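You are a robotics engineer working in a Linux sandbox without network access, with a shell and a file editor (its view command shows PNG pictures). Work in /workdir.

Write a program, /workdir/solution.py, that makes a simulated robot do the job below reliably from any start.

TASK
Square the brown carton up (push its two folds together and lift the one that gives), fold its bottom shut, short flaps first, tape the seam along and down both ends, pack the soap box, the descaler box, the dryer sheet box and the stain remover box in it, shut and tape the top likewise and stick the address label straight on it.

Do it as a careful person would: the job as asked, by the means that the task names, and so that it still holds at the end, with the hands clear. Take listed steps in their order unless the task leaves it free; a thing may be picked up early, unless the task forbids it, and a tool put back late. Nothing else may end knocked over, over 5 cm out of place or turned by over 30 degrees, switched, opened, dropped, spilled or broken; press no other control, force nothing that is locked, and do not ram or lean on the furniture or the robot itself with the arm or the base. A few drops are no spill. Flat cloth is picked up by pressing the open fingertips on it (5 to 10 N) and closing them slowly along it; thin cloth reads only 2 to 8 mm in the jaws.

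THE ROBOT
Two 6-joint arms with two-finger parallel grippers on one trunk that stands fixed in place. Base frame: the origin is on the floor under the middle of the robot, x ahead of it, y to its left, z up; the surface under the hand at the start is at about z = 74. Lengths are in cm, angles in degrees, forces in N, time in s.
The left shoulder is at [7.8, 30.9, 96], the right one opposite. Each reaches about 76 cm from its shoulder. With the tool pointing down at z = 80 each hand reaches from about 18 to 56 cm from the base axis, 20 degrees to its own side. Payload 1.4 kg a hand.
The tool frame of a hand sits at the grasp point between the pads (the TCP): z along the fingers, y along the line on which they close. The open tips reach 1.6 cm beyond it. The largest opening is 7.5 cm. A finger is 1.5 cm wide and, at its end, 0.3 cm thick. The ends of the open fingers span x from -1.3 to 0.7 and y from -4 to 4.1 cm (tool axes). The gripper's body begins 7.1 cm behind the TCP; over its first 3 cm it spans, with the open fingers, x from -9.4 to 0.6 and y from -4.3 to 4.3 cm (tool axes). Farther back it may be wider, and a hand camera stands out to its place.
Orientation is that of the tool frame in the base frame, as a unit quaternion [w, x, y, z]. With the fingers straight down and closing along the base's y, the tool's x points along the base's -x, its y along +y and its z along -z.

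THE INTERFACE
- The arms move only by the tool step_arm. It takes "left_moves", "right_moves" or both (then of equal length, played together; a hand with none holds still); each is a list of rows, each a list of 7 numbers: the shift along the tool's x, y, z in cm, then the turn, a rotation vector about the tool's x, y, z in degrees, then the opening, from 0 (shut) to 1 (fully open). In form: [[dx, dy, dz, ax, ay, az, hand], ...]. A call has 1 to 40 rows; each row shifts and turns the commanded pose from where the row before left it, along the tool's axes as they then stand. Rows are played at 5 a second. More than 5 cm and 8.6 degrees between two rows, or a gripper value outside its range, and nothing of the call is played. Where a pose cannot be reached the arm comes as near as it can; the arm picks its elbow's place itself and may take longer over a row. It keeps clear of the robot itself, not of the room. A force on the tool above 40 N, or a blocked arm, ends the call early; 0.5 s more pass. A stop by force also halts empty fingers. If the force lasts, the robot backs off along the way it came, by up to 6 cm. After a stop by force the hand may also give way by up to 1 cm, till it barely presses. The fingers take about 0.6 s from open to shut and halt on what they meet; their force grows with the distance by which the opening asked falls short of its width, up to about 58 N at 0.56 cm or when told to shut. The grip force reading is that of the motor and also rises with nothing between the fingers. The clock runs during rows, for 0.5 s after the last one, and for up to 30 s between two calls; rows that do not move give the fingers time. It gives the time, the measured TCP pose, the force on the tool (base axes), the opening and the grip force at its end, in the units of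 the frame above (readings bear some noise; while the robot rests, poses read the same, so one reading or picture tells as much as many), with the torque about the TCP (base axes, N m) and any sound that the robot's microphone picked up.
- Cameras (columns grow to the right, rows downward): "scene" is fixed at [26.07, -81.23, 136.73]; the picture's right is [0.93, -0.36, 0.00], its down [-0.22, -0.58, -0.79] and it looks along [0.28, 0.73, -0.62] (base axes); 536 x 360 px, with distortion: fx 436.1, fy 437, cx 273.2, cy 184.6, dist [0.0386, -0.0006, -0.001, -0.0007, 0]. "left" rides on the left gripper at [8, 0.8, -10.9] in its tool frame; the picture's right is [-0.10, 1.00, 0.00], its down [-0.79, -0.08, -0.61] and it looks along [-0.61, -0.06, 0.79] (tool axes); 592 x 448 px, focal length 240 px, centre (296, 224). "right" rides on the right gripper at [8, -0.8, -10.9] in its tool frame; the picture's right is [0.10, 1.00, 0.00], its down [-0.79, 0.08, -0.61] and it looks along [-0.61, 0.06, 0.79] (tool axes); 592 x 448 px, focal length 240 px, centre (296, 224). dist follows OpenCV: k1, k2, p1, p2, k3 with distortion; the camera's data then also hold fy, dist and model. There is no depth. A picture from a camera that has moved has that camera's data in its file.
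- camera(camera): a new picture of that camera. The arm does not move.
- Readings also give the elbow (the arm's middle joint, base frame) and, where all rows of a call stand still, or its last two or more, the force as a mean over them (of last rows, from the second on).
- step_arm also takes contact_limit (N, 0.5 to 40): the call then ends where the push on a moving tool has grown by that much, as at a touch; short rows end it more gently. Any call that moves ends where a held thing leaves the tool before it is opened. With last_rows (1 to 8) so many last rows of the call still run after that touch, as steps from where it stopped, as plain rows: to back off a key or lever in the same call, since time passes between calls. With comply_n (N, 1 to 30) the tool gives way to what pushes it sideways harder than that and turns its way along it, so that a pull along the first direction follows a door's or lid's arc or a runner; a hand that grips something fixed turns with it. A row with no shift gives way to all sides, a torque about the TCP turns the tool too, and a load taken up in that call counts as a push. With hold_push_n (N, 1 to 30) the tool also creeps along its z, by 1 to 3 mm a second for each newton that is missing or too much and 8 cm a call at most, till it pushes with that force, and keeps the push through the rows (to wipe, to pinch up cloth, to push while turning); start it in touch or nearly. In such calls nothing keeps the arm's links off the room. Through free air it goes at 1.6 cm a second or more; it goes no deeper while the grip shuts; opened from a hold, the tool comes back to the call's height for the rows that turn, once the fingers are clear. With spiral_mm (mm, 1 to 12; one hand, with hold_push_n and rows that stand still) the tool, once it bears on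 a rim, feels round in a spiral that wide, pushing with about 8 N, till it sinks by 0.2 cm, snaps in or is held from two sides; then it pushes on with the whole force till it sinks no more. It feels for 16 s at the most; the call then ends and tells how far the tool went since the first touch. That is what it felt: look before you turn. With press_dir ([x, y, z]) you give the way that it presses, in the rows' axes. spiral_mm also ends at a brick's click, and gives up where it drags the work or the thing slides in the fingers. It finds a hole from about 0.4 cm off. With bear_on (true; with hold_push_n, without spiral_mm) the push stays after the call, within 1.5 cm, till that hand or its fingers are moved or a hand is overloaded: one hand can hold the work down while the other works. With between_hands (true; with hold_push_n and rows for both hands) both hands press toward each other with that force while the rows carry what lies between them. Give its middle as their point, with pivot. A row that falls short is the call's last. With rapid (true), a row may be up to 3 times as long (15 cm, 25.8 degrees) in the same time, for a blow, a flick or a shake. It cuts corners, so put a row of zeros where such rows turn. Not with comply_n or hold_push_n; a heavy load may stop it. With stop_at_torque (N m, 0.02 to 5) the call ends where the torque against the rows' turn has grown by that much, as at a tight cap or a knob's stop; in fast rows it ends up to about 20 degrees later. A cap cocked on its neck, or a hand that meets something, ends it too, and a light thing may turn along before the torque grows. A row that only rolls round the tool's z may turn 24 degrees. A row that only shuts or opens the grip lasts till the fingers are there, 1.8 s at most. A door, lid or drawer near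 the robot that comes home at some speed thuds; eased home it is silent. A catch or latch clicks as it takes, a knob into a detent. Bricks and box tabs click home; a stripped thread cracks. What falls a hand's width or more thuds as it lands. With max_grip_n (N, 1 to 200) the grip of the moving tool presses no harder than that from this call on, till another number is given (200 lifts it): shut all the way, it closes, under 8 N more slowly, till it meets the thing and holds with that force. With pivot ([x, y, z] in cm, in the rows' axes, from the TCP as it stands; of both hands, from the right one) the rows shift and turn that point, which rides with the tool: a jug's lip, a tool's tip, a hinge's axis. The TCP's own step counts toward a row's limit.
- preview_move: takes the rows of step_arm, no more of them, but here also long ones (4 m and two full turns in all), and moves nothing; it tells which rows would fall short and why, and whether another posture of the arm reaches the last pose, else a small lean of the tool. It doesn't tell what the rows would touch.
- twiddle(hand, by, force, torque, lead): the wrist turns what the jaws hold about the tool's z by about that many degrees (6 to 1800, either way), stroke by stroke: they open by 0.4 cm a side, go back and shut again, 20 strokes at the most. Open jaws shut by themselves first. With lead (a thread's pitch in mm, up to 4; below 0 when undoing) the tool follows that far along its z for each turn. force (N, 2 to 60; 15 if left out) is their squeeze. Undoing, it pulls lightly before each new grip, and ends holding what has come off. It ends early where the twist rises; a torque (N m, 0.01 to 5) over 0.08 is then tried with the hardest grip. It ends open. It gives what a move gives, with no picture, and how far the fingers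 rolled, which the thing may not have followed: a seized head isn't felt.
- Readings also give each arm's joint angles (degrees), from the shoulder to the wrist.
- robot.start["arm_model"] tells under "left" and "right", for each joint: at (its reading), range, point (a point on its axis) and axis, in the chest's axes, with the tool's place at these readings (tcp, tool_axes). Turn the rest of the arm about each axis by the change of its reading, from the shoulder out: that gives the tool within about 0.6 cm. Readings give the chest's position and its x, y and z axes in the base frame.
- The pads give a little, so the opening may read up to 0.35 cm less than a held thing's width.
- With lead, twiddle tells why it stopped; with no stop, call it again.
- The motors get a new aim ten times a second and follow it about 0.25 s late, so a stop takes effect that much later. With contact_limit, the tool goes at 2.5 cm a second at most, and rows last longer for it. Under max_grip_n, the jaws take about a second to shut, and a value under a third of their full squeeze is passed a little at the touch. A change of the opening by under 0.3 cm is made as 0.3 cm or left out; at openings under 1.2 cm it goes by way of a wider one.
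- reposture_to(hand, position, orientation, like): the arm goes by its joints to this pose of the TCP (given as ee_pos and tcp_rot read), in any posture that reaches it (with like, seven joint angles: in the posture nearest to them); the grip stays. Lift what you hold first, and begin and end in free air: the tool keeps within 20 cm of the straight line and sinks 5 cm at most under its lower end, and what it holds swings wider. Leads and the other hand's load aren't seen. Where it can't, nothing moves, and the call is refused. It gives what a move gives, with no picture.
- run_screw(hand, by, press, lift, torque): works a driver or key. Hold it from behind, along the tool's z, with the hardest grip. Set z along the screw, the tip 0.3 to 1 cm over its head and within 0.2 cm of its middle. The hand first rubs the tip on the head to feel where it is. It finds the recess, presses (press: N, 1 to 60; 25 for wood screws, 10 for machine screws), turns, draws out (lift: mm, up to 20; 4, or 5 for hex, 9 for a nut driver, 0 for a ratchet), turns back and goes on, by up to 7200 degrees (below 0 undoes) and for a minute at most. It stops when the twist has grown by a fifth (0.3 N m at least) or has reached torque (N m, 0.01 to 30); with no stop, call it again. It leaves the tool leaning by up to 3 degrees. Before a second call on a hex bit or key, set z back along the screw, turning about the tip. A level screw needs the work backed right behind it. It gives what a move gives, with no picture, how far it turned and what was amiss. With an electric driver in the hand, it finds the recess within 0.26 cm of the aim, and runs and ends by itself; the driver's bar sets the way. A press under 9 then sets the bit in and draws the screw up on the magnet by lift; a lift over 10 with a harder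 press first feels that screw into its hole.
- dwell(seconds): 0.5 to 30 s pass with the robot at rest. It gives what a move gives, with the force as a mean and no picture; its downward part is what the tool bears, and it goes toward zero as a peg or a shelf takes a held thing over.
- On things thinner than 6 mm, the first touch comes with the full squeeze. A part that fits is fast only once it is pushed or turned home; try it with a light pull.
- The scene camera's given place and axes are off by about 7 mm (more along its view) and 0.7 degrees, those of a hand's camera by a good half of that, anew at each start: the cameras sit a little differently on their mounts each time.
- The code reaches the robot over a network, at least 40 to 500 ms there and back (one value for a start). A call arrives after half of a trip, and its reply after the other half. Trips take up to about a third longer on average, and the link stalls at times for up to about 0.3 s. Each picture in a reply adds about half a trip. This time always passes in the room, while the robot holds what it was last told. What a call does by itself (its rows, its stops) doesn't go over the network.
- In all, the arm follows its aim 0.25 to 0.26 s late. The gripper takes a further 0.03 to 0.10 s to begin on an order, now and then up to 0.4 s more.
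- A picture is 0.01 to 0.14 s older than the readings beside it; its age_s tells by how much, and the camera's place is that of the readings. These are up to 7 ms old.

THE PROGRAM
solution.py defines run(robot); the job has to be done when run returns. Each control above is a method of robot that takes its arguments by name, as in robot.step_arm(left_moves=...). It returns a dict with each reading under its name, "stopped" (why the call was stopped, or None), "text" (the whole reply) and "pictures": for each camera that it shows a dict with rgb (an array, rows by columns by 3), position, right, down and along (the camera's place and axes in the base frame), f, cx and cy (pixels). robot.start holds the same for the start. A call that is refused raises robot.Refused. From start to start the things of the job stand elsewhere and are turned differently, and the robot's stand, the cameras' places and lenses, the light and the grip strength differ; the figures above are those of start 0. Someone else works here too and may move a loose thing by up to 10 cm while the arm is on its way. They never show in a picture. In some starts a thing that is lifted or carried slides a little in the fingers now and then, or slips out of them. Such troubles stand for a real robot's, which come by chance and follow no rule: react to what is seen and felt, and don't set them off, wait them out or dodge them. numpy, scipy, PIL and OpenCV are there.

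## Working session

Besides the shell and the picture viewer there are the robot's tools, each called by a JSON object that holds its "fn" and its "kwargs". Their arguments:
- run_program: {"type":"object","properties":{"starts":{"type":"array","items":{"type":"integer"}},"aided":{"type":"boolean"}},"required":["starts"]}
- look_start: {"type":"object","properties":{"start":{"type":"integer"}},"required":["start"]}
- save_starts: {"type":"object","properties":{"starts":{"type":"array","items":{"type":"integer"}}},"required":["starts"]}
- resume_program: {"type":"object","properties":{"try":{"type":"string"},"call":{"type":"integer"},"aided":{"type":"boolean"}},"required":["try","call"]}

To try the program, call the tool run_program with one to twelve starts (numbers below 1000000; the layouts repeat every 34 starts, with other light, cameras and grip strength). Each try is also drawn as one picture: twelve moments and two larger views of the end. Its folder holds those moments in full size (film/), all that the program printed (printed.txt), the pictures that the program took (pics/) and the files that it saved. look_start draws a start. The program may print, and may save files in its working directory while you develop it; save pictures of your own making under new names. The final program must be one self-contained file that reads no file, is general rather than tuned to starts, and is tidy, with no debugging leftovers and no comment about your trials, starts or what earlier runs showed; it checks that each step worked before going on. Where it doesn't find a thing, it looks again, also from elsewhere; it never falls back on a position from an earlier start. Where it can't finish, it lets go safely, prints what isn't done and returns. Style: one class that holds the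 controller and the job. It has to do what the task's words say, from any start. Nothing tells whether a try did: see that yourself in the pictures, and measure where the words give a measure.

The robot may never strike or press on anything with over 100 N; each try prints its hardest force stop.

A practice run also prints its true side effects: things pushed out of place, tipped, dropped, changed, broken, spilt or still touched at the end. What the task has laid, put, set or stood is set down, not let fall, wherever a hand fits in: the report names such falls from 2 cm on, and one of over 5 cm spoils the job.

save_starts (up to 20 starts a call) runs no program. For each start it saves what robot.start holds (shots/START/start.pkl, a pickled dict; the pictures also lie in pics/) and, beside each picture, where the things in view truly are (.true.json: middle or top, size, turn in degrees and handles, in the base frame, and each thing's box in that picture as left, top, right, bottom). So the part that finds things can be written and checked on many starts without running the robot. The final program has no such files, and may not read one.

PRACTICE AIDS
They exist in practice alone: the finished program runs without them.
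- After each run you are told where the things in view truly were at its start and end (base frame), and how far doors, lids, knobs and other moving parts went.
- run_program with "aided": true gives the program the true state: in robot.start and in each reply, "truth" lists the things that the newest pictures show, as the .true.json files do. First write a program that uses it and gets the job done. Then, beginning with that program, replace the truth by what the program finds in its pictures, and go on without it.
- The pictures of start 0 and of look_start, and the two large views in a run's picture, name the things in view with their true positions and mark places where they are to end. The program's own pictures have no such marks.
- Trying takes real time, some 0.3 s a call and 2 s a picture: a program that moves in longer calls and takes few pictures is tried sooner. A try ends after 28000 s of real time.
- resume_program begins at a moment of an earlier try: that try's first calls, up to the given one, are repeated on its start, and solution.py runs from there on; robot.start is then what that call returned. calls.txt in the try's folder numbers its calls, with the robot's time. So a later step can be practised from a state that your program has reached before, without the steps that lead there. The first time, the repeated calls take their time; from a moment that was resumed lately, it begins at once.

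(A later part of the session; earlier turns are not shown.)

```bash
cd /workdir; ls; ls src dev runs | head -150; wc -l src/*.py dev/*.py
```

```text
dev
pics
runs
shots
solution.py
src
start0
tmp
tools_mont.py
dev:
__pycache__
build.py
calib.py
chroma.py
chroma2.py
ctl.py
ctl0.py
dry.py
ev.py
exp_flaps.py
exp_tape1.py
exp_tape2.py
exp_tape3.py
fast.py
fitcol.py
flipkin.py
hand.py
harness.py
job.py
kin.py
layouts.py
mock.py
mont.py
nudge.py
out.sh
rollerlog.py
tapekin.py
viz.py
vt.py
world.pkl

runs:
003_start0
004_start18
005_start3
006_start3
007_start3
008_start3
009_start3
010_start3
011_start3
012_start3
013_start18
014_start18
015_start18
016_start3
017_start3
018_start3
019_start3
020_start3
021_start3
022_start3
023_start3
024_start3
025_start3
026_start3
027_start3
028_start3
029_start3
030_start3
031_start3
032_start3
033_start3
034_start3
035_start3
036_start3
037_start3
038_start3
039_start3
040_start3
041_start3
042_start3
043_start3
044_start3
045_start3
046_start3
047_start3
048_start3
049_start3
050_start3
051_start3
052_start3
053_start3
054_start3
055_start3
056_start3
057_start3
058_start3
059_start3
060_start3
061_start3
062_start3
063_start3
064_start3
065_start3
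066_start3
067_start3
068_start3
069_start3
070_start3
071_start16
071_start3
071_start8

src:
a_base.py
b_things.py
b_vision.py
c_control.py
d_vision.py
e_job.py
   139 src/a_base.py
    35 src/b_things.py
   187 src/b_vision.py
   180 src/c_control.py
   236 src/d_vision.py
   823 src/e_job.py
     3 dev/build.py
    35 dev/calib.py
    24 dev/chroma.py
    27 dev/chroma2.py
   189 dev/ctl.py
    23 dev/ctl0.py
    19 dev/dry.py
    18 dev/ev.py
    22 dev/exp_flaps.py
    40 dev/exp_tape1.py
    25 dev/exp_tape2.py
    26 dev/exp_tape3.py
    33 dev/fast.py
    42 dev/fitcol.py
    26 dev/flipkin.py
    35 dev/hand.py
   224 dev/harness.py
  1600 dev/job.py
    62 dev/kin.py
    28 dev/layouts.py
     5 dev/mock.py
    18 dev/mont.py
    37 dev/nudge.py
    21 dev/rollerlog.py
    37 dev/tapekin.py
    47 dev/viz.py
    39 dev/vt.py
  4305 total
```

```bash
cd /workdir; cat src/a_base.py src/b_things.py
```

```text
"""Set up a flat carton, tape its bottom, pack four boxes, tape its top and label it.

Lengths are in cm, angles in degrees and forces in N, all in the base frame.
"""
import re
from types import SimpleNamespace

import cv2
import numpy as np
from scipy.linalg import block_diag
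from scipy.spatial.transform import Rotation

X, Y, Z = np.eye(3)
ZERO = np.zeros(3)
LEFT, RIGHT = 'left', 'right'
OTHER = {LEFT: RIGHT, RIGHT: LEFT}
TABLE = 74.0


def vec(*values):
    return np.array(values, float)


def norm(v):
    return np.linalg.norm(v, axis=-1)


def sin(deg):
    return np.sin(np.radians(deg))


def cos(deg):
    return np.cos(np.radians(deg))


def heading(v):
    return np.degrees(np.arctan2(v[1], v[0]))


def wrap(deg, period=360):
    return (deg + period / 2) % period - period / 2


def spin(rotvec):
    return cv2.Rodrigues(np.radians(np.asarray(rotvec, float)))[0]


def rot(axis, deg):
    return spin(axis * deg)


def turn_between(a, b):
    """Rotation vector from a to b, in the axes of a."""
    return np.degrees(Rotation.from_matrix(a.T @ b).as_rotvec())


def down(yaw=0, tilt=0, roll=0):
    """Tool pointing down, tilted towards the heading yaw; without roll the camera is behind."""
    return rot(Z, yaw) @ rot(Y, 180 - tilt) @ rot(Z, roll)


# The arms. Joints: yaw, shoulder, elbow, wrist pitch, wrist swing, roll.
MOUNT = {LEFT: vec(6, 30, 96), RIGHT: vec(6, -30, 96)}
UPPER_ARM, FOREARM, ELBOW_OFFSET, WRIST = 26.4, 24.5, 6.0, 7.4
FLANGE = vec(4.4, 0, 16.62)
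LOWEST, HIGHEST = vec(-148, -88, 25, -88, -88, -118), vec(148, 118, 175, 88, 88, 118)
STIFFNESS = vec(80, 80, 80, 10, 10, 10) * 100  # N cm per radian
TIP = vec(-0.3, 0, 1.6)
FINGER_BALLS = vec((-0.3, 0.2, 0.7, 1), (-0.9, 0.5, -1.5, 1.5), (-1.8, 0.9, -4, 2.3))
HAND_BALLS = vec((-2, 2.2, -8.3, 2.7), (-2, -2.2, -8.3, 2.7), (-7, 2.2, -8.3, 2.7), (-7, -2.2, -8.3, 2.7),
                 (-4.4, 0, -12.5, 3.5), (-4.4, 0, -16.6, 4), (1, 0, -11.6, 1.6), (4.5, 0, -11.6, 1.6),
                 (8.6, 0, -11.7, 2.4))
LINK_RADII = vec(4, 3.2, 4, 3.3, 3.3, 3.5, 4.5, 4, 4)
# What is learnt from pictures and touches: the offsets of the joints and of the cameras' mounts.
OFFSETS = {LEFT: slice(0, 6), RIGHT: slice(6, 12)}
MOUNTS = {'scene': slice(12, 18), LEFT: slice(18, 24), RIGHT: slice(24, 30)}
ERRORS = vec(*(1.2, 2, 2.5, 2.5, 2.5, 1.5) * 2, *(0.5,) * 5, 0.9, *(0.3, 0.3, 0.3, 0.2, 0.2, 0.4) * 2)
TRUNK = [(vec(0, 0, 88.3), np.eye(3), vec(15.3, 40, 1.2))] + [(p - 3 * Z, np.eye(3), vec(5, 5, 4.5)) for p in MOUNT.values()]


def forward(hand, joints):
    """TCP position, tool axes and points along the links, for one posture or many."""
    q = np.moveaxis(np.asarray(joints, float), -1, 0)
    s, c = sin(q), cos(q)
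    outward = np.stack([c[0], s[0], 0 * s[0]], -1)

    def ray(angle):
        return sin(angle)[..., None] * outward + cos(angle)[..., None] * Z

    forearm, pitch = ray(q[1] + q[2]), q[1] + q[2] + q[3]
    shoulder = MOUNT[hand] + 2 * outward
    elbow = shoulder + UPPER_ARM * ray(q[1])
    wrist = elbow + FOREARM * forearm + ELBOW_OFFSET * ray(q[1] + q[2] - 90)
    ahead, under, side = ray(pitch), ray(pitch + 90), np.stack([-s[0], c[0], 0 * s[0]], -1)
    swung = c[4, ..., None] * side + s[4, ..., None] * ahead
    axes = np.stack([c[5, ..., None] * under + s[5, ..., None] * swung, c[5, ..., None] * swung - s[5, ..., None] * under,
                     c[4, ..., None] * ahead - s[4, ..., None] * side], -1)
    links = ([wrist + 3.7 * ahead, wrist + WRIST * ahead - 5.3 * under] + [wrist - d * forearm for d in (0, 7, 14, 21)]
             + [shoulder + t * (elbow - shoulder) for t in (1, 0.7, 0.4)])
    return wrist + WRIST * ahead + axes @ FLANGE, axes, np.stack(links, -2)


def inverse(hand, tcp, axes):
    """Joint angles for a TCP pose, and how far they stay inside their limits."""
    w = tcp - axes @ FLANGE - MOUNT[hand]
    yaw = heading(w)
    m = rot(Z, -yaw) @ axes
    pitch = (heading((m[2, 2], m[0, 2])) + 90) % 360 - 90
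    out, up = np.hypot(w[0], w[1]) - 2 - WRIST * sin(pitch), w[2] - WRIST * cos(pitch)
    span, lower = np.hypot(out, up), np.hypot(FOREARM, ELBOW_OFFSET)
    bend = np.degrees(np.arccos(np.clip((span**2 - UPPER_ARM**2 - lower**2) / (2 * UPPER_ARM * lower), -1, 1)))
    shoulder = heading((up, out)) - heading((UPPER_ARM + lower * cos(bend), lower * sin(bend)))
    elbow = bend + heading((FOREARM, ELBOW_OFFSET))
    q = vec(yaw, shoulder, elbow, pitch - shoulder - elbow,
            -np.degrees(np.arcsin(np.clip(m[1, 2], -1, 1))), heading((m[1, 1], m[1, 0])))
    return q, min((q - LOWEST).min(), (HIGHEST - q).min()) - 5 * max(0, span - UPPER_ARM - lower)


def jacobian(hand, joints, point=ZERO):
    """Turn of the tool and shift of a point on it, for a degree of each joint."""
    tcp, r, _ = forward(hand, np.vstack([joints, joints + 0.01 * np.eye(6)]))
    at = tcp + r @ point
    return np.vstack([Rotation.from_matrix(r[1:] @ r[0].T).as_rotvec(degrees=True).T, (at[1:] - at[0]).T]) / 0.01


def pushing(hand, p, axes, force, moment=ZERO, point=TIP, max_lag=30):
    """Aim at which the soft arm, with its point held at p, exerts this force and moment (N cm)."""
    q = inverse(hand, p - axes @ point, axes)[0]
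    lag = np.degrees(np.r_[moment, np.degrees(force)] @ jacobian(hand, q, point) / STIFFNESS)
    tcp, r, _ = forward(hand, q + lag * min(1, max_lag / max(np.abs(lag).max(), 1e-6)))
    return tcp + r @ point, r


def box_distance(points, *boxes):
    """Distance of each point from the nearest of the boxes (centre, axes, half size)."""
    centres, axes, halves = map(np.array, zip(*boxes))
    d = np.abs(np.swapaxes(axes, 1, 2) @ (points.reshape(-1, 3).T - centres[..., None])) - halves[..., None]
    return (np.sqrt((np.maximum(d, 0)**2).sum(1)) + np.minimum(d.max(1), 0)).min(0).reshape(points.shape[:-1])


# The carton: u along its long side, v along its short side, w along the tube.
HALF_LONG, HALF_SHORT, HALF_HIGH, FLAP, CARD = 10.65, 7.6, 5.05, 7.4, 0.35
CREASES = (10.5, 7.5)  # u and v of the upright creases, on the walls' inner faces
SHORT_HINGE, LID = 4.7, 0.6  # short flaps' hinges above the middle; shut flaps' top above those hinges
FLAT_SKEW = 88
OPEN, SHUT = (0, 0, 0, 0), (90, 90, 90, 90)  # flap angles: left, right, far, near
FOLD_YAW, TAPE_YAW = 90, 128

BOXES = {'soap box': vec(8.2, 5.0, 3.2), 'descaler box': vec(8.0, 4.8, 4.2),
         'dryer sheet box': vec(8.5, 5.2, 3.6), 'stain remover box': vec(7.5, 4.0, 3.6)}

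# The tape gun, from a point on its handle: x towards the head, z up while it lies.
ROLLER, ROLL, GUN_MASS_CENTRE = vec(23.5, -3.3, 0), vec(13.2, 2.55, 0), vec(12, 1, 0)
GUN_WEIGHT, GUN_HEIGHT = 4.5, 2.9
HANDLE, HUB = (vec(1.25, 0, 0), vec(7.2, 1.1, 1.4)), (2.45, 3.75)
GUN_PARTS = {'handle': HANDLE, 'roll': (ROLL, vec(5.2, 5.2, 2.9)), 'roller': (vec(21, -1.5, 0), vec(4, 3.2, 2.9))}
GUN_BALLS = vec((-5, 0, 0, 2), (-1, 0, 0, 2), (6, 0, 0, 2), (*ROLL, 5.8), (19, -1, 0, 3), (*ROLLER, 2.7))
GUN_GRIP = (vec(5.5, 0, -2), down(0, 20, 180))

LABEL = vec(11.4, 7.6, 0.1)
LABEL_HEIGHT, LABEL_SIDE = 7.5, 2.9
FEEDER = (vec(2.6, 0, -3.75), vec(5.9, 6, 3.75))  # from the label's middle, x away from its free end


def working_gun(yaw, lean):
    """Axes of the gun standing on its roller, its handle leaning towards the heading yaw."""
    return rot(Z, yaw) @ rot(Y, lean) @ np.column_stack([-Z, -X, Y])



PARKED = {LEFT: (vec(25, 48, 98), down(35, 10)), RIGHT: (vec(22, -55, 99), down(-55, 15))}
BOX_GRIP, FLOOR = 25, 0.8
GRID = vec(*[[(x, y, TABLE) for y in range(-72, 51)] for x in range(12, 91)])
FOOT = vec(*[(x, y, 0) for x in (-1, -0.5, 0, 0.5, 1) for y in (-1, 0, 1)])
```

```bash
cd /workdir; cat src/c_control.py
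```

```text
class Packer:
    def __init__(self, robot):
        self.robot = robot
        self.reading = robot.start
        self.errors = SimpleNamespace(mean=np.zeros(30), spread=np.diag(ERRORS**2))
        self.command = {hand: (*self.read_pose(hand), 1.0) for hand in OTHER}
        self.load = {hand: np.zeros((0, 4)) for hand in OTHER}  # balls round what a hand holds
        self.obstacles = {}
        self.sizes = dict(BOXES)  # length, width and height as the boxes lie
        self.sounds = ''
        self.casts = {}
        self.random = np.random.default_rng(0)
        for hand in OTHER:  # the offsets turn the tool much more than they shift it
            links = np.zeros((3, 30))
            links[:, OFFSETS[hand]] = jacobian(hand, inverse(hand, vec(40, MOUNT[hand][1] / 2, 86), down())[0])[3:]
            self.learn(links, np.full(3, 0.5), ZERO)

    # ------------------------------------------------------------------ moving

    def learn(self, links, play, value, doubt=0):
        """Take in that links @ errors, but for some play, has this value."""
        mean, spread = self.errors.mean, self.errors.spread
        expected = links @ spread @ links.T + np.diag(play**2)
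        gain = spread @ links.T @ np.linalg.inv(expected)
        self.errors = SimpleNamespace(mean=mean + gain @ (value - links @ mean),
                                      spread=spread + gain @ (doubt - expected) @ gain.T + 0.0003 * np.diag(ERRORS**2))

    def correct(self, hand, tcp, axes, sign=1):
        """The true pose that goes with a read one or, with sign -1, the other way round."""
        q = inverse(hand, tcp, axes)[0]
        (p0, p1), (r0, r1), _ = forward(hand, [q, q + sign * self.errors.mean[OFFSETS[hand]]])
        return tcp + p1 - p0, r1 @ r0.T @ axes

    def read_pose(self, hand):
        w, x, y, z = self.reading[hand + '_tcp_rot']
        return vec(*self.reading[hand + '_ee_pos']), Rotation.from_quat([x, y, z, w]).as_matrix()

    def pose(self, hand):
        return self.correct(hand, *self.read_pose(hand))

    def aim(self, hand, point=TIP):
        """Where the point is told to be, with the tool's axes and opening."""
        tcp, axes = self.correct(hand, *self.command[hand][:2])
        return tcp + axes @ point, axes, self.command[hand][2]

    def tip(self, hand, point=TIP):
        tcp, axes = self.pose(hand)
        return tcp + axes @ point

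    def gap(self, hand):
        return self.reading[hand + '_finger_gap']

    def force(self, hand):
        return vec(*self.reading[hand + '_force'])

    def play(self, paths, **options):
        """Play lists of (tcp, axes, opening), one entry a row. False if the robot ended early."""
        for first in range(0, len(next(iter(paths.values()))), 40):
            poses = {hand: [self.command[hand]] + path[first:first + 40] for hand, path in paths.items()}
            rows = {hand + '_moves': [np.r_[a[1].T @ (b[0] - a[0]), turn_between(a[1], b[1]), np.clip(b[2], 0, 1)].tolist()
                                      for a, b in zip(way, way[1:])] for hand, way in poses.items()}
            self.reading = self.robot.step_arm(**rows, **options)
            self.sounds += ' ' + str(self.reading.get('heard', ''))
            ended = re.search(r'(?:stopped in|as far as the arm can:) row (\d+)', self.reading['text'])
            for hand, way in poses.items():
                self.command[hand] = way[min(int(ended[1]), len(way) - 1) if ended else -1]
            if self.reading['stopped']:
                for hand in OTHER:
                    self.command[hand] = (*self.read_pose(hand), self.command[hand][2])
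            if ended or self.reading['stopped']:
                return False
        return True

    def move(self, left=None, right=None, step=3, turn=7, wait=0, point=TIP, **options):
        """Straight moves through waypoints (place of the point, axes, opening); None keeps a part."""
        ways = {hand: way if isinstance(way, list) else [way]
                for hand, way in ((LEFT, left), (RIGHT, right)) if way is not None}
        paths, wanted = {hand: [] for hand in ways}, {hand: self.aim(hand, point) for hand in ways}
        for index in range(max(map(len, ways.values()))):
            legs = {}
            for hand, way in ways.items():
                p, axes, opening = wanted[hand] = [old if new is None else new for new, old in
                                                   zip((*way[min(index, len(way) - 1)], None, None), wanted[hand])]
                p0, r0, g0 = (paths[hand] or [self.command[hand]])[-1]
                p1, r1 = self.correct(hand, p - axes @ point, axes, -1)
                legs[hand] = p0 + r0 @ point, p1 + r1 @ point - p0 - r0 @ point, r0, turn_between(r0, r1), g0, opening - g0
            count = max(max(norm(shift) / step, norm(rotvec) / turn, (norm(shift) + np.radians(norm(rotvec)) * norm(point)) / 4.9, 1)
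                        for _, shift, _, rotvec, _, _ in legs.values())
            for hand, (p, shift, axes, rotvec, opening, widening) in legs.items():
                for t in np.linspace(0, 1, int(np.ceil(count - 1e-6)) + 1)[1:]:
                    turned = axes @ spin(rotvec * t)
                    paths[hand].append((p + shift * t - turned @ point, turned, opening + widening * t))
        return self.play({hand: path + path[-1:] * wait for hand, path in paths.items()}, **options)

    def grip(self, hand, opening, **options):
        return self.move(**{hand: (None, None, opening)}, wait=2, **options)

    def feel_table(self, hand):
        """Learn the hand's height from a fingertip that is pressed on the table."""
        tcp, axes = self.read_pose(hand)
        corner = min((vec(x, side * (self.gap(hand) / 2 + 0.3), TIP[2]) for x in (-1, 0.6) for side in (-1, 1)), key=lambda c: axes[2] @ c)
        links = np.zeros((1, 30))
        links[0, OFFSETS[hand]] = jacobian(hand, inverse(hand, tcp, axes)[0], corner)[5]
        height = self.tip(hand, corner)[2]
        self.trace(f'table {hand} {height - TABLE:.2f} lag {height - self.aim(hand, corner)[0][2]:.2f}')
        if height - self.aim(hand, corner)[0][2] > 0.6 and abs(height - TABLE) < 1.2:
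            self.learn(links, vec(0.12), vec(TABLE - tcp[2] - axes[2] @ corner))

    def balls(self, hand, joints, opening):
        """Centres and radii of balls that cover the arm, the hand and its load."""
        fingers = FINGER_BALLS + vec(0, 3.75 * opening, 0, 0)
        tool = np.vstack([fingers, fingers * vec(1, -1, 1, 1), HAND_BALLS, self.load[hand]])
        tcp, axes, links = forward(hand, joints)
        centres = tcp[..., None, :] + tool[:, :3] @ np.swapaxes(axes, -1, -2)
        return np.concatenate([centres, links], -2), np.r_[tool[:, 3], LINK_RADII]

    def joints(self, hand):
        return inverse(hand, *self.command[hand][:2])[0] + self.errors.mean[OFFSETS[hand]]

    def clearance(self, hand, joints, opening, ignore=()):
        """Distance of the arm in these postures from everything known."""
        centres, radii = self.balls(hand, joints, opening)
        room = np.full(centres.shape[:-1], 20.0)
        if 'arm' not in ignore:
            other, other_radii = self.balls(OTHER[hand], self.joints(OTHER[hand]), self.command[OTHER[hand]][2])
            flat = centres.reshape(-1, 3)
            squares = (flat**2).sum(1)[:, None] + (other**2).sum(1) - 2 * flat @ other.T
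            room = (np.sqrt(np.maximum(squares, 0)) - other_radii).min(1).reshape(room.shape) - 1.5
        if 'table' not in ignore:
            room = np.minimum(room, centres[..., 2] - TABLE)
        room = np.minimum(room, box_distance(centres, *TRUNK, *[box for name, box in self.obstacles.items() if name not in ignore]))
        return (room - radii).min(-1)

    def route(self, hand, goal, opening):
        """Joint corners of a short way to the goal posture that keeps clear of things, or None."""
        start = self.joints(hand)
        weight = vec(1, 1, 1, 0.5, 0.4, 0.25)
        allowed = min(1.5, self.clearance(hand, np.array([start, goal]), opening).min() - 0.4)

        def rate(vias):
            ends = np.broadcast_to([start, goal], (len(vias), 2, 6))
            corners = np.concatenate([ends[:, :1], vias, ends[:, 1:]], 1)
            legs = np.diff(corners, axis=1)
            lengths = norm(legs * weight)
            samples = corners[:, :-1, None] + legs[:, :, None] * np.linspace(0, 1, 13)[1:, None]
            room = self.clearance(hand, samples.reshape(-1, 6), opening).reshape(samples.shape[:3])
            nearness = (np.maximum(3.5 - room, 0).mean(2) * lengths).sum(1)
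            worst = room.min((1, 2))
            return lengths.sum(1) + 3 * nearness + 150 * np.maximum(allowed - worst, 0), worst

        best = start + (goal - start) * vec(0.25, 0.5, 0.75)[:, None]
        (cost,), (worst,) = rate(best[None])
        for attempt in range(24):
            if worst > 3 or (attempt >= 8 and worst >= allowed):
                break
            spread = (20, 14, 10, 7, 5, 12, 4, 3)[attempt % 8] / weight
            noise = self.random.normal(size=(50, 3, 6)) * 0.5 + self.random.normal(size=(50, 1, 6)) * 0.7
            vias = np.clip(best + noise * spread * self.random.random((50, 3, 1)), LOWEST + 5, HIGHEST - 5)
            costs, worsts = rate(vias)
            i = costs.argmin()
            if costs[i] < cost:
                best, cost, worst = vias[i], costs[i], worsts[i]
        return np.vstack([start, best, goal]) if worst >= allowed else None

    def travel(self, hand, p, axes, opening=None, point=TIP, speed=1.0):
        """Go through free air to a pose, round whatever is in the way."""
        opening = self.command[hand][2] if opening is None else opening
        goal, margin = inverse(hand, p - axes @ point, axes)
        corners = self.route(hand, goal, max(opening, self.command[hand][2])) if margin > 0 else None
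        if corners is None:
            raise RuntimeError(f'the {hand} arm has no clear way to {np.round(p)}')
        fine = np.vstack([corners[0]] + [np.linspace(a, b, 40)[1:] for a, b in zip(corners, corners[1:])])
        tcp, r, _ = forward(hand, fine)
        turned = np.degrees(Rotation.from_matrix(np.swapaxes(r[:-1], 1, 2) @ r[1:]).magnitude())
        rows = np.r_[0, np.cumsum(np.maximum(norm(np.diff(tcp, axis=0)) / 4.2, turned / 7.8) / speed + 1e-6)]
        picks = np.linspace(0, rows[-1], int(rows[-1]) + 2)[1:]
        tcp, r, _ = forward(hand, np.column_stack([np.interp(picks, rows, joint) for joint in fine.T]))
        if not self.move(**{hand: [(*pose, opening) for pose in zip(tcp, r)]}, step=4.9, turn=8.5, point=ZERO):
            raise RuntimeError(f'the {hand} arm was stopped on its way')
```

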